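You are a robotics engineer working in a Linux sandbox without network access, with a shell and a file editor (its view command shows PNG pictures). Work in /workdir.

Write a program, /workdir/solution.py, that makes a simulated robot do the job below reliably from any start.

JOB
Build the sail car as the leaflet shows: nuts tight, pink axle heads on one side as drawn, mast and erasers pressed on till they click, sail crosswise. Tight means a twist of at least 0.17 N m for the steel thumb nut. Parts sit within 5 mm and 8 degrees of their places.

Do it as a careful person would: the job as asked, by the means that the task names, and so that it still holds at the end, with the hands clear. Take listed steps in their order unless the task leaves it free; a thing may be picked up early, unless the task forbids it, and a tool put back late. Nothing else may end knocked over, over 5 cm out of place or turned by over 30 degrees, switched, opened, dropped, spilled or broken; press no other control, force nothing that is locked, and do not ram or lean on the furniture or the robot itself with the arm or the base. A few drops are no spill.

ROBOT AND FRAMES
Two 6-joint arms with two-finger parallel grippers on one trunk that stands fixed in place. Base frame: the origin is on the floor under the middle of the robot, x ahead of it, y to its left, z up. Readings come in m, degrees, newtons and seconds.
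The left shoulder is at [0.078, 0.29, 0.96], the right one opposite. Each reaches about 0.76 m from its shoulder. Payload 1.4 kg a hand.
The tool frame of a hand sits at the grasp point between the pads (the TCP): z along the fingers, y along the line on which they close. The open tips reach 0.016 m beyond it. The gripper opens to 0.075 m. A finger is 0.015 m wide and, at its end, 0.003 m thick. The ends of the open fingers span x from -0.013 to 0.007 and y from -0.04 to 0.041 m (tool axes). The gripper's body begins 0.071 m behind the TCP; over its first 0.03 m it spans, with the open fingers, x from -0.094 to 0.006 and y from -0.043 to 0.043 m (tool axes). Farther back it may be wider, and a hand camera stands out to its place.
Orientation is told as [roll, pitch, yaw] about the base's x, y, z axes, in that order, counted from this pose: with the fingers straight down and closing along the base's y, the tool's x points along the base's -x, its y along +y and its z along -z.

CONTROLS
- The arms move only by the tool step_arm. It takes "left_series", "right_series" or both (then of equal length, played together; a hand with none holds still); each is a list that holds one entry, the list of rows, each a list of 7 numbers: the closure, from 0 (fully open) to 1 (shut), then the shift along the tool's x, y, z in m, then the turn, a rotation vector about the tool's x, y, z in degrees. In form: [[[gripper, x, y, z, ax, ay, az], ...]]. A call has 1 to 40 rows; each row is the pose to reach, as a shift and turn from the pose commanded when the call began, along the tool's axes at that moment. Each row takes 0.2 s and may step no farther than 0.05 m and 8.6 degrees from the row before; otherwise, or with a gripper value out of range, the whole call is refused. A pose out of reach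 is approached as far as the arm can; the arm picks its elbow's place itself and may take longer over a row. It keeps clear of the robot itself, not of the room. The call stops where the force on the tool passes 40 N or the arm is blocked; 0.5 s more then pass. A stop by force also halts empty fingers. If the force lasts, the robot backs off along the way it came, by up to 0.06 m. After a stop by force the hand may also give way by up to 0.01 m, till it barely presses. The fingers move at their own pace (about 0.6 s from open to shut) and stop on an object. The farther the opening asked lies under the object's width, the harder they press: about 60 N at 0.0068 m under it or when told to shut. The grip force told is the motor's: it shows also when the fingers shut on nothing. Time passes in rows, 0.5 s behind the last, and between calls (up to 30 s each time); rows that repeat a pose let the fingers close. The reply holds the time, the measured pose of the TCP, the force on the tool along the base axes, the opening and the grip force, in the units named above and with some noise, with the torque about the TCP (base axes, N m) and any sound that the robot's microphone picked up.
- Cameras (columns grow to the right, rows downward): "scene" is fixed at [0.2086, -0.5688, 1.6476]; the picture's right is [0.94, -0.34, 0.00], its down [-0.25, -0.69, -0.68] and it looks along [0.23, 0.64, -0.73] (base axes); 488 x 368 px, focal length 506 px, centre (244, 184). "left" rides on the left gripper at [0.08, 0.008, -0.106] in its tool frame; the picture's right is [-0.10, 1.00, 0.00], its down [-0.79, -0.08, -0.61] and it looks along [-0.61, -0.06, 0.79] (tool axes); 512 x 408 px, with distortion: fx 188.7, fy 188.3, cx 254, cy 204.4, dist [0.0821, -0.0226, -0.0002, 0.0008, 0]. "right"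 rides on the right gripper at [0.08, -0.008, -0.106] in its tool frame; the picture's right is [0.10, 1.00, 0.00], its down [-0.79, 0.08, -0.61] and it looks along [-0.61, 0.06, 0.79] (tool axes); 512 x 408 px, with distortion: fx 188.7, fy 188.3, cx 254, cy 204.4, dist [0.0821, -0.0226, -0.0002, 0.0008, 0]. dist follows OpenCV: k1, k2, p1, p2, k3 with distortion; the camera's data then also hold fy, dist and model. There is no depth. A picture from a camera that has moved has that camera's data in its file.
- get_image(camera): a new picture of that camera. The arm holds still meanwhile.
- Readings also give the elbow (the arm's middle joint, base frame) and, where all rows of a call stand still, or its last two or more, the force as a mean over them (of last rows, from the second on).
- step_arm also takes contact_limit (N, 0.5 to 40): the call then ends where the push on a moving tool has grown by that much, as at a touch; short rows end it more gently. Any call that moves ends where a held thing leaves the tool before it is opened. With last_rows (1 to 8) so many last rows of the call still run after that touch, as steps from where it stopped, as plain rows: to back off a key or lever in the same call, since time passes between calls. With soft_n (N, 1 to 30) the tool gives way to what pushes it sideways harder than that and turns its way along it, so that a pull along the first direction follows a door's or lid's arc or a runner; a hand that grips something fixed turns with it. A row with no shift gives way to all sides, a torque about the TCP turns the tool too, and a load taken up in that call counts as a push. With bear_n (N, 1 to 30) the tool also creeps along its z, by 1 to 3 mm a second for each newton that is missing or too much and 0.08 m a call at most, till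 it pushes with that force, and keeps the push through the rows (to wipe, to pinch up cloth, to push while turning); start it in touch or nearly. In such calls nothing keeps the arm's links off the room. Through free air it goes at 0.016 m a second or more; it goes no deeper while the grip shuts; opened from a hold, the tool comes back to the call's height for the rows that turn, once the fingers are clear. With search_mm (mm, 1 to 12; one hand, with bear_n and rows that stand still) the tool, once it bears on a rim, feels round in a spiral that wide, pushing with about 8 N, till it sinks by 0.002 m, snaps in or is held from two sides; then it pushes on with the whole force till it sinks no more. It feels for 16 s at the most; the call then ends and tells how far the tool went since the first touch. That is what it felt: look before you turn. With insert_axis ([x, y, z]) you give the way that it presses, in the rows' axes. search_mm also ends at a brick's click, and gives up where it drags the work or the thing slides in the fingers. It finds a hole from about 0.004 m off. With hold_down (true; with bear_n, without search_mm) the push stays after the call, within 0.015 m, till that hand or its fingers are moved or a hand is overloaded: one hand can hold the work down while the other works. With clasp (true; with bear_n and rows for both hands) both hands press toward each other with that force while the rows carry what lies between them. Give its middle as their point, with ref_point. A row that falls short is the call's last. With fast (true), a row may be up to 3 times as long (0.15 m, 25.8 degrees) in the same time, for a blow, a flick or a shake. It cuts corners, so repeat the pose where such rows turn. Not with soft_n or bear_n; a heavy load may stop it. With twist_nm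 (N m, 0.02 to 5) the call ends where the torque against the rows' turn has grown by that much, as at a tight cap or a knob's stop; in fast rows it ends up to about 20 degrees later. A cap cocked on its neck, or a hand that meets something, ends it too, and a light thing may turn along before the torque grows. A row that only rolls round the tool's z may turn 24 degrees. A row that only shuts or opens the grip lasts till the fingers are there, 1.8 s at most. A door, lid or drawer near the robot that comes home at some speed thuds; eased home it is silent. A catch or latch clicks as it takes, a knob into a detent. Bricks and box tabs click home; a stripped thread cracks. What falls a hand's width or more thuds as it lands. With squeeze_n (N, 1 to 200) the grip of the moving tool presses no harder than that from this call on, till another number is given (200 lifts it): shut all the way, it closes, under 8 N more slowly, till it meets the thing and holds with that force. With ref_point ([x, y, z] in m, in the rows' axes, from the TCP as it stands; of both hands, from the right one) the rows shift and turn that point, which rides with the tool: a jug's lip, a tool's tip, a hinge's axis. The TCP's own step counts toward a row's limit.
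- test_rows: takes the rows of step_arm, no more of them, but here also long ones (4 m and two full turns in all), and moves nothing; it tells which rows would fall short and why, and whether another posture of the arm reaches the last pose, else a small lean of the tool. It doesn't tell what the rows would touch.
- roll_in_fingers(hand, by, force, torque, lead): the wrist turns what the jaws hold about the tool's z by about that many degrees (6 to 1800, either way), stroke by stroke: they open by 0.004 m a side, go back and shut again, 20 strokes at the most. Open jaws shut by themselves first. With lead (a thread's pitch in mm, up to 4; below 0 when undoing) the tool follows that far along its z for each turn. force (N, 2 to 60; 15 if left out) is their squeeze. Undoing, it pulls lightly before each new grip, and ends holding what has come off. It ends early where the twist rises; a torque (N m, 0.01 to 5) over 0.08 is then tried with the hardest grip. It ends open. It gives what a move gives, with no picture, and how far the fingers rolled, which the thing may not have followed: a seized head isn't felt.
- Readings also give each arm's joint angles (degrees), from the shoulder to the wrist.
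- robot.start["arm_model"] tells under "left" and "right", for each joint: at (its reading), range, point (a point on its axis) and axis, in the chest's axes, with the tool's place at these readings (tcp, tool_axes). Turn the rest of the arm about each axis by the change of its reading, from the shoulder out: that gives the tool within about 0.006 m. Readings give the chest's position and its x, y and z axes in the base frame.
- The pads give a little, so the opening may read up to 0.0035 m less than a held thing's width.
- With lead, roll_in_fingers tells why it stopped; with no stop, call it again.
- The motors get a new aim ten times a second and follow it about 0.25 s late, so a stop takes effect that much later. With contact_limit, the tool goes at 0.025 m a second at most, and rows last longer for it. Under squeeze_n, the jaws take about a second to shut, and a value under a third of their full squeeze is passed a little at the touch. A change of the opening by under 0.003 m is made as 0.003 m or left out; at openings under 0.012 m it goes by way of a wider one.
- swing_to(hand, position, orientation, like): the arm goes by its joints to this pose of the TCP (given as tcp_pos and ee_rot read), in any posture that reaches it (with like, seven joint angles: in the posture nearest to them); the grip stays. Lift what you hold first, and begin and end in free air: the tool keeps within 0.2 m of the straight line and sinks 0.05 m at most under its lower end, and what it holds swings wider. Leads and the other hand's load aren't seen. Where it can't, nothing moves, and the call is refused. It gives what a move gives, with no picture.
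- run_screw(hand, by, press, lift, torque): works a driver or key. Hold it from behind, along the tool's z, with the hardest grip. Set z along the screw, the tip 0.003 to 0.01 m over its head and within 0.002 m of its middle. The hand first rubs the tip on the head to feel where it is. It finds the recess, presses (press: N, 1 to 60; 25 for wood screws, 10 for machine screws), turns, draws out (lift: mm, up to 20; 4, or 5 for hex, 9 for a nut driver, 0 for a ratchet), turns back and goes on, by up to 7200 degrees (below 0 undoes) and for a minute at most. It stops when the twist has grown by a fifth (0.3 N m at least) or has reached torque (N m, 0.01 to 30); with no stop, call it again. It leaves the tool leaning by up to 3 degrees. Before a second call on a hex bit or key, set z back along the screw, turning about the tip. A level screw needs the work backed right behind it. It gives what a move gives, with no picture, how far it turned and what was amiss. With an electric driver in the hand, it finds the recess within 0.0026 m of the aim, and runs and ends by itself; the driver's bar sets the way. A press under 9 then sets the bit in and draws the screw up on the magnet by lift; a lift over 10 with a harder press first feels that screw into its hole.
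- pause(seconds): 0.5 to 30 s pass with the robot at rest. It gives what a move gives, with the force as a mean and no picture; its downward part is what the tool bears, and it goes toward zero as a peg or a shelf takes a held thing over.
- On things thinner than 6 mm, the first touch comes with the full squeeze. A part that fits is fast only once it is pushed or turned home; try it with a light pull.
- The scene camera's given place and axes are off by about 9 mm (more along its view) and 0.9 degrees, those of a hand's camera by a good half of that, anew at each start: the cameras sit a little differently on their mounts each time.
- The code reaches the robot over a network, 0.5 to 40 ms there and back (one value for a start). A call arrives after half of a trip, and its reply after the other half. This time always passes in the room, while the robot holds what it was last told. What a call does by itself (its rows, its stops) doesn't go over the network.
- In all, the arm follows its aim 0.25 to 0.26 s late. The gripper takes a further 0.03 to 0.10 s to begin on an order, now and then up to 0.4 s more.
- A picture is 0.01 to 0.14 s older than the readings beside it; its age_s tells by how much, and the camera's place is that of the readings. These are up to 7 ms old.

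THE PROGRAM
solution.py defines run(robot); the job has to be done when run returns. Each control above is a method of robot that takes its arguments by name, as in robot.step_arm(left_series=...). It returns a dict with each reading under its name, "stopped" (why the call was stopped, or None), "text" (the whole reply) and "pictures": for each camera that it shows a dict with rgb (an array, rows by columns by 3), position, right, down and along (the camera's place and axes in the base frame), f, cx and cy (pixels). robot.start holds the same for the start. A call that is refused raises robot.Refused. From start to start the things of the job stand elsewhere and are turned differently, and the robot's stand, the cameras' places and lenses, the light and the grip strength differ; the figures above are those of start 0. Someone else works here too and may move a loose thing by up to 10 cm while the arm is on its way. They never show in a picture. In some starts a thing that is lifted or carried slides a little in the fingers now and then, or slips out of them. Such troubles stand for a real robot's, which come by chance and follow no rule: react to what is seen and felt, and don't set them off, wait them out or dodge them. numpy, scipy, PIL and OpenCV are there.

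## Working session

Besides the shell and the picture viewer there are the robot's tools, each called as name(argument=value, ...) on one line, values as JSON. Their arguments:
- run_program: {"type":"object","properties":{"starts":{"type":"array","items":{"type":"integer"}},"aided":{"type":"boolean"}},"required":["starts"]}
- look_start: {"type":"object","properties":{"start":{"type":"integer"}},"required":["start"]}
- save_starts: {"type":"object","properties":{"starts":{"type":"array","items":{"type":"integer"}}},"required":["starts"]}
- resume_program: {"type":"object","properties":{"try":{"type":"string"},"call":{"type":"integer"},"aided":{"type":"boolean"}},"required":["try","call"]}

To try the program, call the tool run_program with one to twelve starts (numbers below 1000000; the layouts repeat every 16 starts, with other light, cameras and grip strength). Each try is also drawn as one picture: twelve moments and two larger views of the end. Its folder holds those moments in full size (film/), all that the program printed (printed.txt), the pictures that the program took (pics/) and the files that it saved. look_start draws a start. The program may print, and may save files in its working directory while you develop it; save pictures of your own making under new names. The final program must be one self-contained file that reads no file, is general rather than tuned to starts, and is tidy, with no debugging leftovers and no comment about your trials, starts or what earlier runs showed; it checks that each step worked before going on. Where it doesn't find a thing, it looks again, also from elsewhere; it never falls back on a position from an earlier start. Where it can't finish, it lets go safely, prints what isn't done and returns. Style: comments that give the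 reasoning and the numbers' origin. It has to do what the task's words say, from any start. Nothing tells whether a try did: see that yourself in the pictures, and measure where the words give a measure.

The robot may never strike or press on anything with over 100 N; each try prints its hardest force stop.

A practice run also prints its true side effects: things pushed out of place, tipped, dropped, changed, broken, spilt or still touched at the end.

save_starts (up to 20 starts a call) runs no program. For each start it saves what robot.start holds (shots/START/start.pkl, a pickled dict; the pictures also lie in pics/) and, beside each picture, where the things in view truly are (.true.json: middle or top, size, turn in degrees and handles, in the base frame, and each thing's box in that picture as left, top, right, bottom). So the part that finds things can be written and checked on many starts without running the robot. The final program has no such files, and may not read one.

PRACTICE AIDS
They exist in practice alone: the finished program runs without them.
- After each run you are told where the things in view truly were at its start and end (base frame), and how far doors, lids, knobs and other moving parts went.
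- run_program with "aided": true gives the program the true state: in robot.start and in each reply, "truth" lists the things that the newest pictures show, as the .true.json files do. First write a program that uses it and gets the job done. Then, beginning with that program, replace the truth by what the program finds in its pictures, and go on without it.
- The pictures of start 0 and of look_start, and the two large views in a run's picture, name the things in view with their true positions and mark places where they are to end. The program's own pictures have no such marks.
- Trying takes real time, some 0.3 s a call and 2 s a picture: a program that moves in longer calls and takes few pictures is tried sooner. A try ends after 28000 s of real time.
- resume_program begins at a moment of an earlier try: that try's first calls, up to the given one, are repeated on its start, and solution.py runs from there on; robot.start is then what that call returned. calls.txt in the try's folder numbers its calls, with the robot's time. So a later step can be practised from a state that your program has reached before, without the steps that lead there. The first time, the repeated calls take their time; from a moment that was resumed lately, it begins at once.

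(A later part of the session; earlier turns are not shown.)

```bash
cd /workdir; cat src/d_kit.py; cat dev/drops.py dev/job1.py dev/full.py
```

```text
# ---------------------------------------------------------------------------------------------
# The kit. Its sizes were measured in close-up pictures. The board's frame has its origin in the
# middle of the board's top, x toward the car's nose, y to the car's left and z up.
# ---------------------------------------------------------------------------------------------

# Colours as they look on a face that points up and on one that points sideways.
SLATE, TABLE = ((85, 115, 135), (70, 60, 45)), ((175, 175, 135), (105, 105, 80))
PLY, GROOVE = ((190, 190, 155), (65, 60, 40)), ((120, 120, 100), (70, 65, 45))
WOOD, CORK = ((140, 115, 80), (65, 50, 30)), ((130, 115, 80), (85, 75, 50))
TYRE, BLUE = ((170, 185, 165), (105, 120, 105)), ((30, 60, 140), (20, 40, 95))
GREEN, YELLOW = ((55, 160, 95), (25, 90, 45)), ((185, 175, 55), (130, 120, 30))
PINK, CEDAR = ((185, 130, 185), (130, 85, 130)), ((185, 175, 130), (140, 125, 90))
PURPLE, WHITE = ((100, 60, 160), (65, 35, 110)), ((195, 210, 215), (125, 135, 135))
RED, ORANGE = ((160, 50, 50), (115, 35, 35)), ((205, 125, 45), (140, 80, 25))
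GREY, HOLE = ((55, 62, 66), (35, 40, 40)), ((35, 35, 30), (30, 30, 25))

TABLE_TOP = -11.0           # the board is 11 mm thick
BOARD_HEIGHT = 751.0        # of its top, over the floor
CHASSIS_TOP, DECK_TOP, STUD_TOP = 32.0, 40.0, 52.0
STUD_X, AXLE_X, MAST_X = 28.0, 58.0, 102.5
WHEEL_Y, WHEEL_RADIUS, HUB_HALF = 47.5, 25.5, 11.1
AXLE_LENGTH, HEAD_LENGTH, MAST_LENGTH, COLLAR_TOP = 159.5, 14.0, 162.0, 60.0
NUT_HEIGHT, ERASER_LENGTH, SAIL_HEIGHT = 14.0, 37.0, 75.0
WHEEL_STORES = ((0, 190), (0, 270), (-25, -190), (-25, -270))
HUB_STORES = ((50, -190), (50, -270))
AXLE_STORES = (-120, 120)

# How far off a thing may be, in mm and degrees: lying level or tilted, between the pads, in the cradle, or nudged.
LEVEL, TILTED = spread(1.5, 1.5, 0.3, 0.5, 0.5, 3), spread(2, 2, 0.7, 6, 6, 6)
SNUG, SLIPPED = spread(1, 0.4, 1, 0.6, 2, 0.6), spread(5, 0.5, 5, 1.5, 12, 1.5)
CRADLED, ASTRAY = spread(0.4, 0.4, 0.05, 0.05, 0.05, 0.3), spread(5, 5, 2, 3, 3, 8)


def fence(x, y, half_x, half_y, bar, height):
    """Four low bars round a part's place."""
    x0, x1, y0, y1, z = x - half_x, x + half_x, y - half_y, y + half_y, (0, height)
    return [box((x0, x0 + bar), (y0, y1), z, WOOD), box((x1 - bar, x1), (y0, y1), z, WOOD),
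            box((x0 + bar, x1 - bar), (y0, y0 + bar), z, WOOD), box((x0 + bar, x1 - bar), (y1 - bar, y1), z, WOOD)]


def make_board():
    """The board with its label, the chassis' cradle, and the holders of the other parts."""
    solids = [box((-150, 150), (-350, 350), (TABLE_TOP, 0), SLATE), box((-145, -131), (-60, 60), (0, 0.2), WHITE),
              box((-97.6, -85.7), (-24, 24), (0, 22), WOOD), box((121, 132.6), (-24, 24), (0, 22), WOOD),
              box((-85.7, 121), (-24, 24), (0, 14), WOOD), box((107.3, 132.7), (-182.7, -157.3), (0, 22), WOOD),
              rod(0, 7.4, 4.7, 4.7, WOOD, (125, 105)), rod(0, 19, 4.5, 4.5, WOOD, (120, -275))]
    for s in (-1, 1):
        solids.append(box((-25.8, 25.8), (s * 35.8, s * 45.4), (0, 26), WOOD))
        solids.append(box((-145, -85), (-255 + s * 46, -255 + s * 53.7), (0, 8), WOOD))
        for x in (-AXLE_X, AXLE_X):
            solids += fence(x, s * WHEEL_Y, 22, 11.7, 3.3, 5.8)
    for x, y in WHEEL_STORES:
        solids += fence(x, y, 22, 12, 3.1, 5.8)
    for x, y in HUB_STORES:
        solids += fence(x, y, 12, 23.1, 3.2, 3.2)
    for x, y in itertools.product(AXLE_STORES, (205, 285)):
        for x0, x1, top in ((-14, -5.6, 16.7), (-5.6, 5.6, 12), (5.6, 14, 16.7)):
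            solids.append(box((x + x0, x + x1), (y - 3.8, y + 3.8), (0, top), WOOD))
    return Thing('board', solids)


def make_table():
    """The table round the board, and the room taken by the leaning leaflet and by the tub behind the board."""
    leaflet = [(x + 0.75 * (z - TABLE_TOP), y, z) for x in (180, 230) for y in (-400, 400) for z in (TABLE_TOP, 260)]
    return Thing('table', [box((-197, 400), (-520, 480), (TABLE_TOP - 25, TABLE_TOP), TABLE, False),
                           Hull(leaflet, (BEYOND, BEYOND), False),
                           box((142, 400), (-650, -372), (TABLE_TOP, 100), (BEYOND, BEYOND), False)])


def make_shelf():
    """The plate that carries the arms, in the chest's frame, with the margin that test_rows shows the robot to keep."""
    return Thing('shelf', [box((-90, 166), (-440, 440), (-172, -100), GREY, False)])


def ground(points):
    """The height of the board or the table under the points."""
    return np.where((np.abs(points[..., :2]) <= (150, 350)).all(-1), 0, TABLE_TOP)


def make_chassis():
    width, height, a, b = (-35, 35), (14.5, CHASSIS_TOP), AXLE_X - 5.8, AXLE_X + 5.8
    solids = [box(x, width, height, PLY) for x in ((-85, -b), (-a, a), (b, 85))]
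    solids += [box((85, 120), (-20, 20), height, PLY), rod(31, CHASSIS_TOP + 0.05, 5.75, 5.75, HOLE, (MAST_X, 0))]
    for s in (-1, 1):
        solids += [box((s * a, s * b), width, (14.5, 21), GROOVE), rod(CHASSIS_TOP, STUD_TOP, 3, 3, STEEL, (s * STUD_X, 0))]
    return Thing('chassis', solids)


def spins(step, flips=False):
    """Turns about a part's own z, so many degrees apart; with `flips` also with that axis reversed."""
    turns = [pose(R=spin(2, a)) for a in np.arange(0, 360, step)]
    return np.array(turns + [pose(R=spin(0, 180)) @ T for T in turns if flips])


def grasp(point, pitch, depth, frame=np.eye(3)):
    """
    A tool pose in a part's frame. The fingers close along the frame's y and come down its z, pitched about
    y. The part's `point` lies between the pads, `depth` from their tips and in the middle of their width.
    """
    R = frame @ spin(1, -pitch) @ DOWN
    return pose(point - R @ [1 - 0.3 * max(depth - 6, 0), 0, TIP - depth], R)


def bite(height, pitch, depth):
    """A grasp across a rod along z. The pads reach `depth` past its axis, and cover it evenly round that height."""
    R = spin(1, -pitch) @ DOWN
    corners = np.array([(7.2, 0, 0), (7.2, 0, TIP), (-5.2, 0, TIP), (-18.5, 0, 0)]) @ R.T
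    past = corners[:, 0] * np.sign(R[0, 2])
    past += depth - past.max()
    ends = [a + (b - a) * u / (u - v) for a, b, u, v in zip(corners, np.roll(corners, 1, 0), past, np.roll(past, 1))
            if (u > 0) != (v > 0)]
    return pose(height * Z - np.mean(ends, 0), R)


class Part(Thing):
    """
    A loose part. likes: the poses in which it looks the same. grasps: rows of (tool pose, width between the
    pads, cost). squeeze: in N. rests: how it can lie on a flat top. way_out: the lift that frees it.
    excess: pads that stay so much farther apart than its width hold something else.
    It is known once it has been seen; merit tells how good the likeness was from close by. It is fitted when it
    has been seen in its place on the car, and fast when it can't come off: screwed tight, clicked home or on its axle.
    """

    def __init__(self, name, solids, T, likes, grasps, squeeze, rests, way_out=20.0):
        super().__init__(name, solids, T)
        self.likes, self.squeeze, self.rests, self.way_out = likes, squeeze, rests, way_out
        self.grasps, self.widths, self.costs = (np.array(column) for column in zip(*grasps))
        self.round = len(likes) > 4
        self.store, self.known = T, T is not None
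        self.merit = self.stored = self.known
        self.doubt, self.roomy, self.leans, self.excess = LEVEL, {}, [], 2.5
        self.fast = False

    def nearest(self, place):
        """Of the poses that look like `place`, the one nearest to the part's own."""
        like = max(place @ self.likes, key=lambda T: (T[:3, :3] * self.T[:3, :3]).sum())
        return pose(like[:3, 3], turn(swing(self.axis, like[:3, 2])) @ self.T[:3, :3]) if self.round else like

    def lose(self):
        self.known = self.merit = self.fitted = self.fast
        self.stored = False

    def squash(self, share):
        """Shows the part as it looks when the pads, which close along its y, leave it this share of its width."""


class Eraser(Part):

    def squash(self, share):
        self._edges = None
        for solid in self.solids:
            solid.scale = np.array([1, min(share, 1), 1])


def make_deck():
    solids = [box((-80, 80), (-28, 28), (-4, 4), GREEN)]
    solids += [rod(-4.05, 4.05, 4.3, 4.3, HOLE, (x, 0)) for x in (-STUD_X, STUD_X)]
    grasps = [(grasp(0 * Z, pitch, depth), 56, abs(depth - 3) / 2)
              for pitch in range(-45, 46, 5) for depth in (0, 1, 2, 3)]
    return Part('deck', solids, pose((-115, -255, 12), spin(2, 90)), spins(180, True), grasps, 25, [pose(4 * Z)])


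def make_nut():
    """A twelve-sided head, 10 mm high, on a boss. The origin lies halfway up the whole."""
    half = NUT_HEIGHT / 2
    solids = [rod(-3, half, 11.85, 11.85, STEEL), rod(-half, -3, 7, 7, STEEL), rod(-half - 0.05, half + 0.05, 3.5, 3.5, HOLE)]
    grasps = [(grasp(2 * Z, pitch, depth), 23.5, (6 - depth) / 2) for pitch in range(-180, 180, 5) for depth in (2, 4, 6)]
    # One that lies on its head is turned over in two goes, by way of its side. For that the hand has to lean far
    # over, and so to take it high up. Let go 12 degrees short of its side, it falls onto it.
    grasps += [(grasp(-1 * Z, s * pitch, 2), 23.5, 3) for pitch in range(125, 160, 5) for s in (-1, 1)]
    nut = Part('nut', solids, None, spins(10), grasps, 20, [pose(half * Z), along(half * Z, -Z), along(11.7 * Z, X)])
    nut.leans = [pose(13 * Z, spin(1, 102))]
    return nut


def make_wheel(x, y):
    solids = [rod(-5.9, 5.9, WHEEL_RADIUS, WHEEL_RADIUS, TYRE), rod(-6, 6, 25, 25, BLUE),
              rod(-HUB_HALF, HUB_HALF, 9.2, 9.2, CORK), rod(-HUB_HALF - 0.05, HUB_HALF + 0.05, 6.3, 6.3, HOLE)]
    # By the faces, between the rim and the hub; a wheel that has fallen over only by the tyre.
    grasps = [(grasp(radius * Y, pitch, depth, spin(0, -90)), 13, (pitch / 30) ** 2 + 2 * (5 - depth))
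              for pitch in range(-40, 41, 10) for radius, depth in ((19, 5), (22, 4))]
    grasps += [(grasp(0 * Z, pitch, 4), 51, 6) for pitch in range(-60, 61, 10)]
    rests = [along(WHEEL_RADIUS * Z, X), pose(12.8 * Z, spin(1, 16))]
    return Part('wheel', solids, along((x, y, WHEEL_RADIUS), Y), spins(10, True), grasps, 20, rests)


def pencil(start, length, radius, paint):
    """A pencil's shaft from `start` on, its sharpened cone and its lead."""
    return [rod(start, length - 15, radius, radius, paint), rod(length - 15, length - 4.4, radius, 2.3, CEDAR),
            rod(length - 4.4, length, 2.3, 0.8, HOLE if paint is YELLOW else paint)]


def make_axle(x):
    solids = [rod(0, HEAD_LENGTH, 8.5, 8.5, PINK), rod(-1.3, 0, 7, 7, PINK)] + pencil(HEAD_LENGTH, AXLE_LENGTH, 5.1, YELLOW)
    # By the head's outer end, so that the pads stay clear of the wheel's hub when it is all the way in.
    grasps = [(bite(height, pitch, depth), 15.7, (5 - height) / 3 + (8 - depth) / 4)
              for pitch in range(-140, 141, 10) if abs(pitch) > 30 for height in (-2.5, 0, 2.5, 5) for depth in (5, 8)]
    axle = Part('axle', solids, along((x, 318.7, 17.1), -Y), spins(10), grasps, 40, [along(8.6 * Z, (1, 0, -0.025))])
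    axle.excess = 1.0       # the wheel's hub beside the soft head reads only 1.6 mm wider
    return axle


def make_eraser(name, paint, T):
    """A cap eraser: its opening lies at the origin, and z runs to its closed end."""
    solids = [rod(0, 28.5, 8.3, 8.3, paint), rod(28.5, ERASER_LENGTH, 8.3, 3.8, paint),
              rod(-0.05, 1, 6.6, 6.6, 0.55 * np.array(paint))]
    # At the far edge a hand has to lean by 45 degrees: less is out of reach, and more puts its camera on the board.
    grasps = [(bite(height, s * pitch, depth), 16.5, abs(height - 19) / 4 + (5.5 - depth) ** 2 / 4) for s in (-1, 1)
              for pitch in (*range(40, 141, 10), 45, 135) for height in (15, 19) for depth in (2.8, 5.5)]
    # Where no hand gets across it, it is taken by its ends and laid down otherwise.
    grasps += [(grasp(ERASER_LENGTH / 2 * Z, pitch, 4, spin(0, -90)), ERASER_LENGTH, 8) for pitch in range(-45, 46, 5)]
    return Eraser(name, solids, T, spins(10), grasps, 12, [along(8.3 * Z, X)])


def make_mast():
    solids = pencil(0, MAST_LENGTH, 5.35, PURPLE) + [rod(COLLAR_TOP - 5, COLLAR_TOP, 7.6, 7.6, TYRE)]
    # The lower the grasp, the less a slant in the fingers moves the foot.
    grasps = [(grasp(height * Z, pitch, 12), 10, height / 30)
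              for pitch in range(-130, 131, 10) for height in range(40, 131, 10) if abs(height - COLLAR_TOP) > 15]
    return Part('mast', solids, pose((120, -170, 0)), spins(10), grasps, 60, [along(5.3 * Z, (1, 0, 0.04))], 35)


def make_sail():
    height = (0, SAIL_HEIGHT)
    solids = [box((-0.9, 0.9), (-45.6, 45.6), height, WHITE), rod(*height, 7.2, 7.2, WHITE),
              rod(-0.05, SAIL_HEIGHT + 0.05, 5.6, 5.6, HOLE)]
    solids += [box((-1, 1), (s * 18.8, s * 34.3), height, RED) for s in (-1, 1)]
    # By the tube, a finger on either side of the card, which lets them close up to 20 degrees askew.
    grasps = [(grasp(level * Z, pitch, 7, spin(2, 90 + skew)), 14.5, (skew / 10) ** 2)
              for pitch in range(-100, 101, 5) for skew in range(-20, 21, 10) for level in (62, 69)]
    return Part('sail', solids, pose((120, -275, 0)), spins(180), grasps, 10, [np.eye(4)], 40)


# ---------------------------------------------------------------------------------------------
# A hand's shape, in the tool frame of the left one; the right one is its mirror image in y.
# ---------------------------------------------------------------------------------------------

TIP = 15.5          # the fingertips reach this far beyond the TCP
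FULL_GAP = 75.0

# The fingers' outline as the hand's camera sees it: the finger's side (0: the rail), and the corners.
OUTLINE = ((-1, ((7.25, -1.66, 11.77), (7.43, -6.22, -14.96), (7.77, -23.03, -56.2), (6.3, -24.52, -63.27), (-40, -24.09, -63.42))),
           (-1, ((-53.45, -1.75, -41.74), (-18.3, 0, -0.18), (-5.13, 0, 14.53), (6.95, 0, 13.65))),
           (1, ((-41.98, 25.21, -69.89), (3.92, 24.64, -70.3), (7.11, 22.29, -51.8), (7.73, 6.48, -15.38), (6.21, 2.38, 13.69))),
           (1, ((3.01, 0, 14.53), (-5.62, 0, 14.79), (-18.73, 0, 0.04), (-49.49, 1.84, -36.65))),
           (1, ((7.16, -12.2, -65.35), (6.92, -31.99, -65.25))),
           (0, ((-0.68, -1.3, -71.55), (-0.47, -19.4, -71.66))))


def make_finger(outward):
    """A thin wedge at the tip and a thick one behind it; the pad lies in the plane y = 0."""
    waist = [(7.5, 0, -15), (7.5, 6.5, -15), (-31, 0, -15), (-31, 3, -15)]
    tip = [(x, y, TIP) for x in (7.2, -5.2) for y in (0, 2.4)]
    root = [(7.5, 23, -54), (7, 25, -70), (7, 0, -70), (-42, 25, -70), (-78, 0, -70), (-78, 3, -70)]
    heel = [(x, y, z) for x, z in ((-55, -44), (-55, -70), (-96, -70), (-96, -62)) for y in (0, 8)]
    return Thing('finger', [Hull(np.array(corners) * [1, outward, 1], GREY, False)
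                            for corners in (waist + tip, waist + root, heel)])


def make_palm(side):
    """The gripper's body, its motor, and the camera on its stick."""
    camera = list(itertools.product((-18, 18), (-17, 17), (-32, 2))) @ spin(1, 37.5)
    return Thing('palm', [box((-94, 7), (-47, 47), (-101, -65), GREY, False),
                          rod(-150, -101, 36, 36, GREY, (-ASIDE, 0), False),
                          Round((-15, 0, -135), (85, 8 * side, -126), 7, 7, GREY, False),
                          Hull(camera + [80, 8 * side, -106], GREY, False)])


def make_link(length, radius):
    return Thing('link', [rod(-radius, length + radius, radius, radius, (BEYOND, BEYOND), seen=False)])

# Practice only: lets parts fall out of the fingers early in their first carry, to try the recovery.
DROP = {}      # start: (words, chance)
_R = np.random.default_rng(my_start() or 0)
_carry0, _send0, _rows0 = Handling.carry, Moving.send, Arm.rows
def _carry(self, plan):
    words, chance = DROP.get(my_start(), ([], 0))
    if any(w == plan.part.name for w in words) and not getattr(plan.part, 'dropped', False) and not (BASE[0] and not REDROP):
        plan.part.dropped = True
        if _R.random() < chance: plan.arm.doom = (0, int(_R.integers(3, 6))) if _R.random() < 0.12 else (1, int(_R.integers(1, 6)))
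    try: _carry0(self, plan)
    finally: plan.arm.doom = None
REDROP = False
def _send(self, series, **options):
    arm = next(iter(series))
    if not arm.load or not getattr(arm, 'doom', None): return _send0(self, series, **options)
    calls_left, row = arm.doom
    if calls_left:
        arm.doom = calls_left - 1, row
        return _send0(self, series, **options)
    arm.doom, arm.open_from = None, min(row, len(series[arm]) - 1)
    try: _send0(self, {arm: (series[arm] + series[arm][-1:] * 3)[:row + 3]})
    except Slip: pass
    arm.open_from = None
    _send0(self, {arm: [arm.aim] * 6})
    dbg('DROPPED', arm.load.name, 'row', row, 'gap %.1f' % arm.gap)
    raise Slip('dropped on purpose')
def _rows(self, aims):
    rows = _rows0(self, aims)
    if getattr(self, 'open_from', None) is not None:
        for r in rows[self.open_from:]: r[0] = float(max(0, 1 - (self.width + 14) / 75))
    return rows
Handling.carry, Moving.send, Arm.rows = _carry, _send, _rows
# A step that keeps failing is left out, so that the later ones are still tried.
def _build(self):
    goes, troubled, steps, skipped = collections.Counter(), None, self.steps, set()
    self.steps = lambda: [(name, done or name in skipped, step) for name, done, step in steps()]
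    needs = {'deck': ['nut', 'axle', 'hub'], 'wheel': ['axle', 'hub'], 'axle': ['hub'], 'the mast$': ['sail', 'mast eraser'], 'the sail$': ['crosswise']}
    while self.undone():
        name, step = self.undone()[0]
        goes[name] += 1
        missing = [p for p in self.parts if not p.known]
        if goes[name] > 4 or (goes[name] > 2 and missing and LASTBAD[0] and 'nowhere' in LASTBAD[0]):
            dbg('SKIPPED', name); print('SKIPPED', name); skipped.add(name)
            skipped.update(n for k, v in needs.items() if re.search(k, name) for n, _, _ in steps() if any(w in n for w in v))
            for p in missing: p.known, p.merit, p.T = True, 1, pose((0, 0, -500))
            continue
        troubled = self.attempt(name, step, troubled, goes[name] - 1)
    with contextlib.suppress(Trouble): self.recover(True)
    print('END, skipped:', sorted(skipped))
LASTBAD = [None]
_ti0 = Trouble.__init__
def _ti2(self, *a): _ti0(self, *a); LASTBAD[0] = str(a[0])
Trouble.__init__ = _ti2
Building.build = _build
_seek0 = Seeing.seek
def _seek(self, part):
    fresh = not (part.known and part.merit >= 0.8)
    if fresh and getattr(part, 'dropped', False): checkpoint(self, 'seek%d' % calls())
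    _seek0(self, part)
    if fresh: dbg('FOUND', part.name, r1(part.centre), np.round(part.axis, 2))
Seeing.seek = _seek
ALL = ['deck', 'nut', 'wheel', 'axle', 'hub eraser', 'mast', 'sail', 'mast eraser']
for s in range(200, 216): DROP[s], JOBS[s] = (ALL, 1), CAR if s % 2 else ['deck', 'room', 'mast', 'sail']
# The whole job with checkpoints; JOBS may limit a start to the steps whose names hold one of the words.
def run(robot):
    robot = Rec(robot)
    try:
        if JOBS.get(my_start()) == 'probe': return probe(robot)
        c, extra = restore(Building, robot)
        words, attempt, steps = JOBS.get(my_start()), c.attempt, c.steps
        c.steps = lambda: [(name, done or bool(i and words and not any(w in name for w in words)), step) for i, (name, done, step) in enumerate(steps())]
        def go(name, step, troubled, n):
            i = [s[0] for s in steps()].index(name)
            dbg('=== STEP', i, name, 'go', n)
            bad = attempt(name, step, troubled, n)
            tr(c, ['scene'], *[n for k, v in NAMES.items() if k in name for n in v])
            if not bad: checkpoint(c, '%d' % i, step=i)
            return bad
        c.attempt = go
        c.build()
        dbg('END')
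    except Exception as e:
        dbg(traceback.format_exc()[-900:]); print('CRASHED', repr(e))
    finally:
        dump()
NAMES = {'deck': ['deck'], 'nut': ['nut'], 'room': ['orange'], 'wheel': ['wheel'], 'axle': ['axle', 'wheel'], 'hub': ['hub', 'axle'], 'the mast': ['mast', 'chassis'], 'sail': ['card']}
def _pt(self, o, arm, *a, **k): tr(self, [arm.name], arm.load.name.split()[0][:4], *['wheel'] * (arm.load.name == 'axle'), *['axle'] * ('hub' in arm.load.name), near=lambda p: abs(p[1]) < 170)
_wrap(Building, 'snap', _pt); _wrap(Fitting, 'feed', _pt)
def probe(robot):
    """Where does the robot refuse to go near its body? Rows in toward the chest, with random tool orientations."""
    c, out, rng = Building(robot), [], np.random.default_rng(0)
    for arm in c.arms: c.anchor(arm)
    for n in range(700):
        arm = c.arms[n % 2]
        while True:
            R = spin(2, rng.uniform(-120, 120)) @ spin(0, rng.normal() * 25) @ spin(1, -rng.uniform(-30, 80)) @ spin(2, rng.uniform(-110, 110)) @ DOWN
            y, z = arm.side * rng.uniform(-150, 400), rng.uniform(-215, -120)
            T = np.array([pose((x, y, z), R) for x in np.arange(450, 200, -10.0)])
            q, spare = solve_joints(T, arm.side)
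            ok = (spare > 5) & (q > LOWEST - 5).all(1) & (q < HIGHEST + 5).all(1)
            if ok[:10].all(): break
        k = len(ok) if ok.all() else ok.argmin()
        aims = list(np.linspace(arm.aim, q[0], 9)[1:-1]) + list(q[:k])
        try: text = robot.test_rows(**{arm.name + '_series': [arm.rows(aims)]})['text']
        except robot.Refused as e: text = 'REFUSED ' + str(e)
        out.append((arm.side, np.array(aims), text))
    pickle.dump(out, open('probe.pkl', 'wb'))
CAR = ['deck', 'room', 'wheel', 'axle', 'hub']
TOP = ['deck', 'nut', 'mast', 'sail']
JOBS = {}
```

```bash
cd /workdir; cat src/b_vision.py
```

```text
# ---------------------------------------------------------------------------------------------
# Seeing: things are built of convex solids, and their edges are fitted to a picture's edges.
# ---------------------------------------------------------------------------------------------

STEP = 1.0          # mm between the points laid on a solid's edges
SPACING = 2.5       # px between those of them that are used in a picture
SWELL = 0.4         # mm by which a thing may look thicker or thinner than it is
GAMMA = 2.2         # pixel values go with this root of the light
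BEYOND = np.array([150.0, 160, 160])    # walls, floor and leaflet are all light and greyish
STEEL = ((170, 180, 190), (100, 110, 120))      # it mirrors the room, so it may as well look dark or white


class Hull:
    """A convex solid with flat faces. paint is its colour on top and at the sides."""

    def __init__(self, corners, paint, seen=True):
        self.corners, self.paint, self.seen = np.array(corners, float), paint, seen
        self.middle = self.corners.mean(0)
        self.reach = np.linalg.norm(self.corners - self.middle, axis=1).max()
        self.hull = ConvexHull(self.corners)
        self.planes = np.unique(self.hull.equations.round(7), axis=0)

    def edges(self):
        """Rows of: point, tangent, the normals of the two faces, running number."""
        rows, hull = [], self.hull
        for i, face in enumerate(hull.simplices):
            for k, j in enumerate(hull.neighbors[i]):
                n1, n2 = hull.equations[i, :3], hull.equations[j, :3]
                if j > i and n1 @ n2 < 0.99999:
                    a, b = self.corners[np.delete(face, k)]
                    n = max(1, round(np.linalg.norm(b - a) / STEP))
                    points = a + np.outer((np.arange(n) + 0.5) / n, b - a)
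                    rows.append(np.c_[points, np.tile(np.r_[unit(b - a), n1, n2], (n, 1)), np.arange(n) - n // 2])
        return np.vstack(rows)

    def outline(self, eye):
        return np.zeros((0, 13))

    def wire(self):
        """Points on the edges, for telling how near other things come."""
        rows = self.edges()
        return np.vstack([self.corners, rows[rows[:, 12] % (4 if self.reach < 100 else 12) == 0, :3]])

    def cast(self, eye, rays):
        """How far each ray goes till it enters the solid, and the normal there."""
        rate = rays @ self.planes[:, :3].T
        rate[np.abs(rate) < 1e-12] = 1e-12
        t = -(self.planes[:, :3] @ eye + self.planes[:, 3]) / rate
        entering = np.where(rate < 0, t, -np.inf)
        face, enter = entering.argmax(1), entering.max(1)
        hit = (enter > 0) & (enter < np.where(rate > 0, t, np.inf).min(1))
        return np.where(hit, enter, np.inf), self.planes[face, :3]

    def distance(self, points):
        return (points @ self.planes[:, :3].T + self.planes[:, 3]).max(1)


class Round:
    """A cylinder or cone from a to b with the radii r0 and r1. `scale` squashes it along its own axes."""

    def __init__(self, a, b, r0, r1, paint, seen=True):
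        a, b = np.array(a, float), np.array(b, float)
        self.frame, self.length = along(a, b - a), np.linalg.norm(b - a)
        self.r0, self.slope, self.paint, self.seen = r0, (r1 - r0) / self.length, paint, seen
        self.middle, self.reach, self.scale = (a + b) / 2, np.hypot(self.length / 2, max(r0, r1)), np.ones(3)

    def _rows(self, around, height, tangent, cap):
        out = np.c_[np.cos(around), np.sin(around), 0 * around]
        side = unit(out / self.scale - self.slope * Z)
        points = out * self.scale * (self.r0 + self.slope * height)[:, None] + np.outer(height, Z)
        R = self.frame[:3, :3].T
        return np.c_[apply(self.frame, points), unit(tangent(out) * self.scale) @ R, side @ R,
                     np.tile(cap * R[2], (len(out), 1)), np.arange(len(out)) - len(out) // 2]

    def edges(self):
        rows = []
        for height, cap in ((0, -1), (self.length, 1)):
            n = max(8, round(2 * np.pi * (self.r0 + self.slope * height) / STEP))
            rows.append(self._rows(np.arange(n) * 2 * np.pi / n, np.full(n, height), lambda o: np.cross(Z, o), cap))
        return np.vstack(rows)

    def outline(self, eye):
        """The two lines where the side turns away from the eye."""
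        x, y, z = apply(inv(self.frame), eye) / self.scale
        cosine = (self.r0 + self.slope * z) / max(np.hypot(x, y), 1e-9)
        n = round(self.length / STEP)
        if abs(cosine) >= 1 or n < 2:
            return np.zeros((0, 13))
        height = (np.arange(n) + 0.5) / n * self.length
        return np.vstack([self._rows(np.full(n, np.arctan2(y, x) + s * np.arccos(cosine)), height,
                                     lambda o: Z + self.slope * o, 0) for s in (-1, 1)])

    def wire(self):
        """Rings of points, for telling how near other things come."""
        around = np.linspace(0, 2 * np.pi, 8 if self.r0 < 9 else 16, endpoint=False)
        heights = np.linspace(0, self.length, 2 + int(self.length / max(8, self.r0)))
        return apply(self.frame, [[(self.r0 + self.slope * h) * np.cos(a), (self.r0 + self.slope * h) * np.sin(a), h]
                                  for h in heights for a in around])

    def cast(self, eye, rays):
        o, d, k = apply(inv(self.frame), eye) / self.scale, rays @ self.frame[:3, :3] / self.scale, self.slope
        r = self.r0 + k * o[2]
        a = d[:, 0] ** 2 + d[:, 1] ** 2 - (k * d[:, 2]) ** 2
        b = d[:, 0] * o[0] + d[:, 1] * o[1] - k * r * d[:, 2]
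        with np.errstate(all='ignore'):
            t = (-b - np.sqrt(b * b - a * (o[0] ** 2 + o[1] ** 2 - r * r))) / a
            height = o[2] + t * d[:, 2]
            t = np.where((t > 0) & (height >= 0) & (height <= self.length), t, np.inf)
            level = np.where(d[:, 2] > 0, 0, self.length)
            tc = (level - o[2]) / d[:, 2]
            cap = (tc > 0) & (tc < t) & (np.hypot(o[0] + tc * d[:, 0], o[1] + tc * d[:, 1]) <= self.r0 + k * level)
        t = np.where(cap, tc, t)
        side = unit(unit((o + d * np.minimum(t, 1e6)[:, None]) * [1, 1, 0]) - k * Z)
        return t, np.where(cap[:, None], -np.sign(d[:, 2:]) * Z, side) @ self.frame[:3, :3].T

    def distance(self, points):
        x, y, z = apply(inv(self.frame), points).T
        return np.maximum(np.hypot(x, y) - self.r0 - self.slope * np.clip(z, 0, self.length),
                          np.maximum(-z, z - self.length))


def box(x, y, z, paint, seen=True):
    return Hull(list(itertools.product(x, y, z)), paint, seen)


def rod(z0, z1, r0, r1, paint, at=(0, 0), seen=True):
    return Round((*at, z0), (*at, z1), r0, r1, paint, seen)


class Thing:
    """Solids that move as one, and their pose T in the board's frame."""

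    def __init__(self, name, solids, T=None):
        self.name, self.solids, self.T = name, solids, np.eye(4) if T is None else T
        self.middles = np.array([s.middle for s in solids])
        self.reaches = np.array([s.reach for s in solids])
        frames = [s.wire() for s in solids]
        self.wire = np.vstack(frames)
        self.lows, self.highs = np.array([f.min(0) for f in frames]), np.array([f.max(0) for f in frames])
        self.low, self.high = self.lows.min(0), self.highs.max(0)
        self.middle, self.reach = (self.low + self.high) / 2, np.linalg.norm(self.high - self.low) / 2
        self._edges, self.fitted = None, False

    @property
    def p(self):
        return self.T[:3, 3]

    @property
    def axis(self):
        return self.T[:3, 2]

    def at(self, height):
        return self.p + height * self.axis

    def edges(self, eye):
        """The edge points that face the eye, in the thing's own frame, each with its solid's number."""
        def numbered(rows_of):
            rows = [(rows_of(s), i) for i, s in enumerate(self.solids) if s.seen]
            return np.vstack([np.zeros((0, 14))] + [np.c_[r, np.full(len(r), i)] for r, i in rows])
        if self._edges is None:
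            self._edges = numbered(lambda s: s.edges())
        eye, E = apply(inv(self.T), eye), self._edges
        sight = eye - E[:, :3]
        facing = ((sight * E[:, 6:9]).sum(1) > 0) | ((sight * E[:, 9:12]).sum(1) > 0)
        return np.vstack([E[facing], numbered(lambda s: s.outline(eye))])

    @property
    def centre(self):
        return apply(self.T, self.middle)

    def distance(self, points, within):
        """The least distance of the points from the thing (below 0 inside it), capped at `within`."""
        points = (points - self.p) @ self.T[:3, :3]
        points = points[((points > self.low - within) & (points < self.high + within)).all(1)]
        if not len(points):
            return within
        near = ((self.lows < points.max(0) + within) & (self.highs > points.min(0) - within)).all(1)
        return min([within] + [self.solids[i].distance(points).min() for i in np.flatnonzero(near)])


def clearance(these, those, within):
    """The least gap between two groups of things, capped at `within`. Convex solids can only meet with an edge."""
    centres, reaches = np.array([b.centre for b in those]).reshape(-1, 3), np.array([b.reach for b in those])
    gap = within
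    for a in these:
        wire = apply(a.T, a.wire)
        for i in np.flatnonzero(np.linalg.norm(centres - a.centre, axis=1) < reaches + a.reach + within):
            b = those[i]
            gap = min(gap, b.distance(wire, within), a.distance(apply(b.T, b.wire), within))
            if gap < -3:
                return gap
    return gap


def render(things, eye, rays, skip=None):
    """For each unit ray: the distance to the first solid, its colour, and the thing's number."""
    far, colour, owner = np.full(len(rays), np.inf), np.tile(BEYOND, (len(rays), 1)), np.full(len(rays), -1)
    for n, thing in enumerate(things):
        o, d = apply(inv(thing.T), eye), rays @ thing.T[:3, :3]
        to = thing.middles - o
        square = (to * to).sum(1) - thing.reaches ** 2
        near = (to @ d.T) > np.where(square > 0, np.sqrt(np.abs(square)), -np.inf)[:, None]
        if skip is not None:
            own = np.flatnonzero(skip[0] == n)
            near[skip[1][own], own] = False
        for k in np.flatnonzero(near.any(1)):
            i = np.flatnonzero(near[k])
            t, normal = thing.solids[k].cast(o, d[i])
            first = t < far[i]
            i = i[first]
            top, side = np.array(thing.solids[k].paint, float)
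            up = np.clip(normal[first] @ thing.T[2, :3], -0.4, 1)
            far[i], colour[i], owner[i] = t[first], side * (top / side) ** up[:, None], n
    return far, colour, owner


def tone(rgb):
    """Logarithmic colours: their differences hardly depend on the light or the colour cast."""
    return np.log(rgb + 18.0)


def weigh(step):
    """Shadows change brightness, not hue: so brightness counts less in a colour step."""
    return step - 0.55 * step.mean(-1, keepdims=True)


class View:
    """A picture and the pose T of its camera (x right, y down, z along the view)."""

    def __init__(self, picture):
        self.rgb = np.asarray(picture['rgb'], np.float32)[..., :3]
        self.size = np.array(self.rgb.shape[1::-1])
        self.f = np.array([picture['f'], picture.get('fy', picture['f'])], float)
        self.centre = np.array([picture['cx'], picture['cy']]) - 0.5     # pixel (0, 0) spans 0 to 1
        self.lens = np.r_[picture.get('dist', np.zeros(5)), np.zeros(5)][:5]
        u, _, v = np.linalg.svd(np.c_[picture['right'], picture['down'], picture['along']])
        self.T = pose(1000 * np.asarray(picture['position']), u @ v)
        self.light = cv2.GaussianBlur((self.rgb / 255) ** GAMMA, (0, 0), 0.7)
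        self.known_slopes = {}

    def slopes(self, blur):
        """Each pixel's colour steps to the right and downward, in the picture blurred by so many px."""
        if blur not in self.known_slopes:
            tones = weigh(tone(cv2.GaussianBlur(self.rgb, (0, 0), blur)))
            self.known_slopes[blur] = np.dstack(np.gradient(tones, axis=(1, 0))).reshape(-1, 6) * np.float32(2.5 * blur)
        return self.known_slopes[blur]

    def pixels(self, points):
        """Pixels of points given in the camera's frame; far outside the picture if they aren't in view."""
        xy = points[..., :2] / np.maximum(points[..., 2:], 1e-6)
        r2 = (xy * xy).sum(-1)
        outside, r2 = r2 > 3.2, np.minimum(r2, 3.2)
        k1, k2, p1, p2, k3 = self.lens
        x, y = xy[..., 0], xy[..., 1]
        gain = 1 + r2 * (k1 + r2 * (k2 + r2 * k3))
        xy = np.stack([x * gain + 2 * p1 * x * y + p2 * (r2 + 2 * x * x),
                       y * gain + 2 * p2 * x * y + p1 * (r2 + 2 * y * y)], -1)
        return np.where(outside[..., None], -1e4, xy * self.f + self.centre)

    def project(self, points):
        return self.pixels(apply(inv(self.T), points))

    def rays(self, pixels):
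        K = np.array([[self.f[0], 0, self.centre[0]], [0, self.f[1], self.centre[1]], [0, 0, 1]])
        xy = cv2.undistortPoints(np.asarray(pixels, float).reshape(-1, 1, 2), K, self.lens)[:, 0]
        return unit(np.c_[xy, np.ones(len(xy))]) @ self.T[:3, :3].T

    def inside(self, pixels, margin=3):
        return np.all((pixels >= margin) & (pixels <= self.size - 1 - margin), axis=-1)

    def sample(self, pixels, image=None):
        """The light (or another image) at a table (rows by columns by 2) of pixels."""
        return cv2.remap(self.light if image is None else image, pixels.astype(np.float32), None,
                         cv2.INTER_CUBIC, borderMode=cv2.BORDER_REPLICATE)


def edges_of(view, things, wanted, spacing=SPACING):
    """The edges of `wanted` that the view should show, with all `things` in the way or behind them."""
    eye, rows = view.T[:3, 3], [np.zeros((0, 12))]
    for n, thing in enumerate(things):
        if thing in wanted:
            E = thing.edges(eye)
            points, tangents = apply(thing.T, E[:, :3]), E[:, 3:6] @ thing.T[:3, :3].T
            px = view.project(points)
            run = view.project(points + 0.1 * STEP * tangents) - px
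            stride = np.maximum(1, np.round(0.1 * spacing / np.maximum(np.linalg.norm(run, axis=1), 1e-3)))
            keep = view.inside(px) & (E[:, 12] % stride == 0) & (stride < 4 * spacing)
            rows.append(np.c_[points, px, unit(run[:, ::-1] * [1, -1]), np.full(len(E), n), E[:, 13], E[:, 6:9] + E[:, 9:12]][keep])
    rows = np.vstack(rows)
    if len(rows):
        sight = rows[:, :3] - eye
        far = render(things, eye, unit(sight), rows[:, 7:9].T.astype(int))[0]
        rows = rows[far > np.linalg.norm(sight, axis=1) - 0.3]
    step, plain = np.zeros((0, 3)), np.zeros(0)
    if len(rows):
        across = rows[:, None, 3:5] + np.array([-2.4, -0.5, 0.5, 2.4])[:, None] * rows[:, None, 5:7]
        steps = weigh(np.diff(tone(render(things, eye, view.rays(across))[1]).reshape(-1, 4, 3), axis=1))
        step, sizes = steps[:, 1], np.linalg.norm(steps, axis=2)
        # An edge with another one close beside it is blurred into it and so counts less.
        plain = 1 / (1 + (3 * (sizes[:, 0] + sizes[:, 2]) / np.maximum(sizes[:, 1], 1e-3)) ** 2)
    shiny = np.array([things[n].solids[k].paint is STEEL for n, k in rows[:, 7:9].astype(int)], bool)
    keep = np.linalg.norm(step, axis=1) > 0.12
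    step[shiny] = 0
    rows = rows[keep]
    return Edges(view, rows[:, :3], rows[:, 5:7], step[keep], plain[keep], rows[:, 7].astype(int), rows[:, 9:])


class Edges:
    """
    Points on edges, with the edge's normal in the picture and the colour step along it (0: any step).
    source: the number of each point's thing. outward: the way out of its solid, in the thing's frame.
    """

    def __init__(self, view, points, normal, step, plain, source=None, outward=None):
        self.view, self.points, self.normal, self.step, self.plain = view, points, normal, step, plain
        self.source, self.outward, self.shiny = source, outward, ~step.any(1)
        self.size = np.where(self.shiny, 0.5, np.linalg.norm(step, axis=1))

    def __len__(self):
        return len(self.points)

    def every(self, n):
        return Edges(self.view, self.points[::n], self.normal[::n], self.step[::n], self.plain[::n])

    def search(self, px, reach):
        """Looks across each edge within `reach` px: the best place, and how well it fits (0 to 1)."""
        s = np.arange(-reach - 1.5, reach + 1.51, 0.5)
        line = px[:, None] + s[:, None] * self.normal[:, None]
        side = (self.normal[:, ::-1] * [1, -1])[:, None]
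        colours = np.maximum(sum(self.view.sample(line + k * side) for k in (-1, 0, 1)) / 3, 0)
        tones = tone(255 * colours ** (1 / GAMMA))
        step = weigh(tones[:, 4:] - tones[:, :-4])
        strength = np.linalg.norm(step, axis=2)
        match = np.where(self.shiny[:, None], strength, (step * unit(self.step)[:, None]).sum(2))
        likeness = np.clip(match / np.maximum(strength, 1e-6), 0, 1)
        fit = np.clip(match / (0.3 * self.size[:, None] + 0.03), 0, 1) * likeness ** 2
        i = np.arange(len(px))
        peaks = (match[:, 1:-1] >= match[:, :-2]) & (match[:, 1:-1] > match[:, 2:])
        best = (peaks * fit[:, 1:-1] * np.exp(-0.5 * (s[3:-3] / reach) ** 2) * (2 + np.tanh(match[:, 1:-1]))).argmax(1) + 1
        # The lens blurs light, not tones: so the place of a step in brightness is taken from the light.
        # A step in hue is better taken from the tones, where the shading of round things hardly shifts it.
        light = colours[:, 4:] - colours[:, :-4]
        light = (light * unit(light[i, best])[:, None]).sum(2)
        hue = step - step.mean(2, keepdims=True)
        hued = np.sqrt(3) * self.step.std(1) > np.maximum(0.93 * self.size, 0.3)
        slope = np.where(hued[:, None], (hue * unit(hue[i, best])[:, None]).sum(2), light)
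        top = best
        for _ in range(3):
            top = np.clip(top + np.stack([slope[i, top + k] for k in (-1, 0, 1)]).argmax(0) - 1, 1, slope.shape[1] - 2)
        a, b, c = slope[i, top - 1], slope[i, top], slope[i, top + 1]
        fine = 0.5 * (a - c) / np.minimum(a - 2 * b + c, -1e-9)
        good = peaks[i, best - 1] & (np.abs(fine) <= 0.6) & self.view.inside(px)
        return px + (s[top + 2] + 0.5 * np.clip(fine, -1, 1))[:, None] * self.normal, fit[i, best] * good

    def agreement(self, px, blur):
        """For many guesses of the points' pixels (guesses by points by 2): how well the picture agrees."""
        slopes, normal, scores = self.view.slopes(blur), self.normal[self.shiny], []
        wanted = ((self.normal[:, :, None] * unit(self.step)[:, None]).reshape(-1, 6)).astype(np.float32)
        for part in np.array_split(px, max(1, px.size // 400000)):
            at = np.clip(np.rint(part).astype(int), 0, self.view.size - 1)
            found = slopes[at[..., 1] * self.view.size[0] + at[..., 0]]
            match, steel = np.einsum('gpk,pk->gp', found, wanted), found[:, self.shiny]
            match[:, self.shiny] = np.linalg.norm(steel[..., :3] * normal[:, :1] + steel[..., 3:] * normal[:, 1:], axis=2)
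            likeness = np.clip(match / (np.sqrt(np.einsum('gpk,gpk->gp', found, found)) + 1e-6), 0, 1)
            fit = np.clip(match / (0.5 * self.size + 0.05), 0, 1) * likeness ** (2 + 4 * self.shiny)
            scores.append((fit * self.view.inside(part, 0)).mean(1))
        return np.concatenate(scores)


def settle(pixels_of, sets, information, reaches, start=None):
    """
    Fits a few numbers to edges. pixels_of(numbers) gives the pixels of each set's points; `information`
    (an inverse covariance) holds the numbers near 0. Returns them, their covariance, and for each point
    whether its edge was found where the fit puts it.
    """
    n = len(information)
    x = np.zeros(n) if start is None else np.array(start, float)
    normal, plain = np.vstack([e.normal for e in sets]), np.concatenate([e.plain for e in sets])
    for reach in reaches:
        px = pixels_of(x)
        found, fit = (np.concatenate(a) for a in zip(*[e.search(p, reach) for e, p in zip(sets, px)]))
        px = np.vstack(px)
        J = np.stack([((np.vstack(pixels_of(x + 0.01 * d)) - px) * normal).sum(1) / 0.01 for d in np.eye(n)], 1)
        fit = fit * (np.abs(J).max(1) < 1e3)
        gap, dx = ((found - px) * normal).sum(1), np.zeros(n)
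        for scale in np.geomspace(reach / 1.5, max(0.45, reach / 6), 6):
            # Neighbouring points err alike, so each counts as if it were good to 1 px only.
            weight = fit * (0.15 + 0.85 * plain) / (1 + ((gap - J @ dx) / scale) ** 2) ** (1 if reach > 3 else 1.5)
            H = J.T @ (J * weight[:, None]) + information
            dx = np.linalg.solve(H, J.T @ (gap * weight) - information @ x)
        x = x + dx
    return x, np.linalg.inv(H), (fit > 0.3) & (np.abs(gap - J @ dx) < 1.0)


def guess(sets, pixels_of, doubt):
    """
    A rough start for settle: draws many shifts and turns from the covariance `doubt`, keeps those that
    agree best with the pictures, and draws again round them. pixels_of(shifts, rotations) gives the pixels.
    """
    random, middle = np.random.default_rng(0), np.zeros(6)
    for _ in range(4):
        draws = random.multivariate_normal(middle, 1.5 * doubt, 700, method='eigh')
        draws[0] = middle
        pixels = pixels_of(draws[:, :3], Rotation.from_rotvec(draws[:, 3:], degrees=True).as_matrix())
        spread = max(np.median(np.linalg.norm(px[:50] - px[0], axis=2)) for px in pixels)
        if spread < 1.5:
            break
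        blur = 4 if spread > 12 else 2.5 if spread > 5 else 1.5
        best = np.argsort(-sum(len(e) * e.agreement(px, blur) for e, px in zip(sets, pixels)))[:8]
        middle, doubt = draws[best[0]], 0.5 * np.cov(draws[best].T) + 0.06 * doubt
    return middle


class Fit:
    """
    Moves cameras and loose things till the things' edges lie on those in the pictures. `loose` gives for
    each view or thing that may move a frame and the covariance of its shift and turn in that frame.
    `riders` tells which things move along with which view. Only the `wanted` things' edges are used.
    Blur and shading make a thing look thicker or thinner by half a pixel. For a pencil that would pass for 7 mm
    of distance; so each mover has a seventh number, by which it swells.
    """

    def __init__(self, views, things, wanted, loose, riders):
        self.views, self.things, self.wanted, self.loose, self.riders = views, things, wanted, loose, riders
        self.movers = list(loose)
        self.homes = {m: m.T for m in self.movers + list(riders)}
        self.x = np.zeros(7 * len(loose))
        for mover in self.movers:
            self.roughly(mover)
        information = np.linalg.inv(block_diag(*[block_diag(doubt, SWELL ** 2) for _, doubt in loose.values()]))
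        for spacing, reaches in ((5, (5, 3)), (SPACING, (3, 2, 1.5))):
            self.sets = [edges_of(view, things, wanted, spacing) for view in views]
            self.sets = [e for e in self.sets if len(e)]
            self.doubts, self.hits = np.linalg.inv(information), np.zeros(0, bool)
            if self.sets:
                self.x, self.doubts, self.hits = settle(self.projector(), self.sets, information, reaches, self.x)
            self.move(self.x)

    def block(self, mover):
        return slice(7 * self.movers.index(mover), 7 * self.movers.index(mover) + 6)

    def move(self, x):
        steps = {m: frame @ nudge(x[self.block(m)]) @ inv(frame) for m, (frame, _) in self.loose.items()}
        for m, home in self.homes.items():
            m.T = steps.get(self.riders.get(m), np.eye(4)) @ steps.get(m, np.eye(4)) @ home

    def projector(self):
        groups = [[(thing, e.source == n, apply(inv(thing.T), e.points[e.source == n]), e.outward[e.source == n])
                   for n, thing in enumerate(self.things) if thing in self.homes and (e.source == n).any()]
                  for e in self.sets]

        def pixels_of(x):
            self.move(x)
            pixels, swells = [], dict(zip(self.movers, x[6::7]))
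            for edges, group in zip(self.sets, groups):
                points = edges.points.copy()
                for thing, own, local, outward in group:
                    points[own] = apply(thing.T, local + swells.get(thing, 0) * outward)
                pixels.append(edges.view.project(points))
            return pixels
        return pixels_of

    def roughly(self, mover):
        """Searches for one mover alone, where it may be farther off than settle reaches."""
        frame, doubt = self.loose[mover]
        camera = mover in self.views
        if not camera and np.sqrt(np.trace(doubt[:3, :3])) + 2 * np.sqrt(np.trace(doubt[3:, 3:])) < 4.5:
            return
        if camera:
            sets = [edges_of(mover, self.things, [t for t in self.wanted if t not in self.riders], 9)]
        else:
            sets = [edges_of(view, self.things, [mover], 4) for view in self.views]
        sets = [e.every(1 + len(e) // 200) for e in sets if len(e) > 5]
        frame = mover.T @ inv(self.homes[mover]) @ frame

        def pixels_of(shifts, turns):
            local = [apply(inv(frame), e.points) for e in sets]
            moved = [(p - shifts[:, None]) @ turns if camera else p @ turns.swapaxes(1, 2) + shifts[:, None] for p in local]
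            return [e.view.project(apply(frame, p)) for e, p in zip(sets, moved)]
        if sets:
            self.x[self.block(mover)] = guess(sets, pixels_of, doubt)
            self.move(self.x)

    def doubt(self, mover):
        return self.doubts[self.block(mover), self.block(mover)]

    def weights(self, things, view=None):
        numbers = [n for n, thing in enumerate(self.things) if thing in things]
        return np.concatenate([[]] + [e.plain * np.isin(e.source, numbers) * (view in (None, e.view)) for e in self.sets])

    def share(self, things, view=None):
        """Which share of these things' edges was found; a handful of points counts for little."""
        weights = self.weights(things, view)
        return float(weights @ self.hits / (weights.sum() + 3))
```

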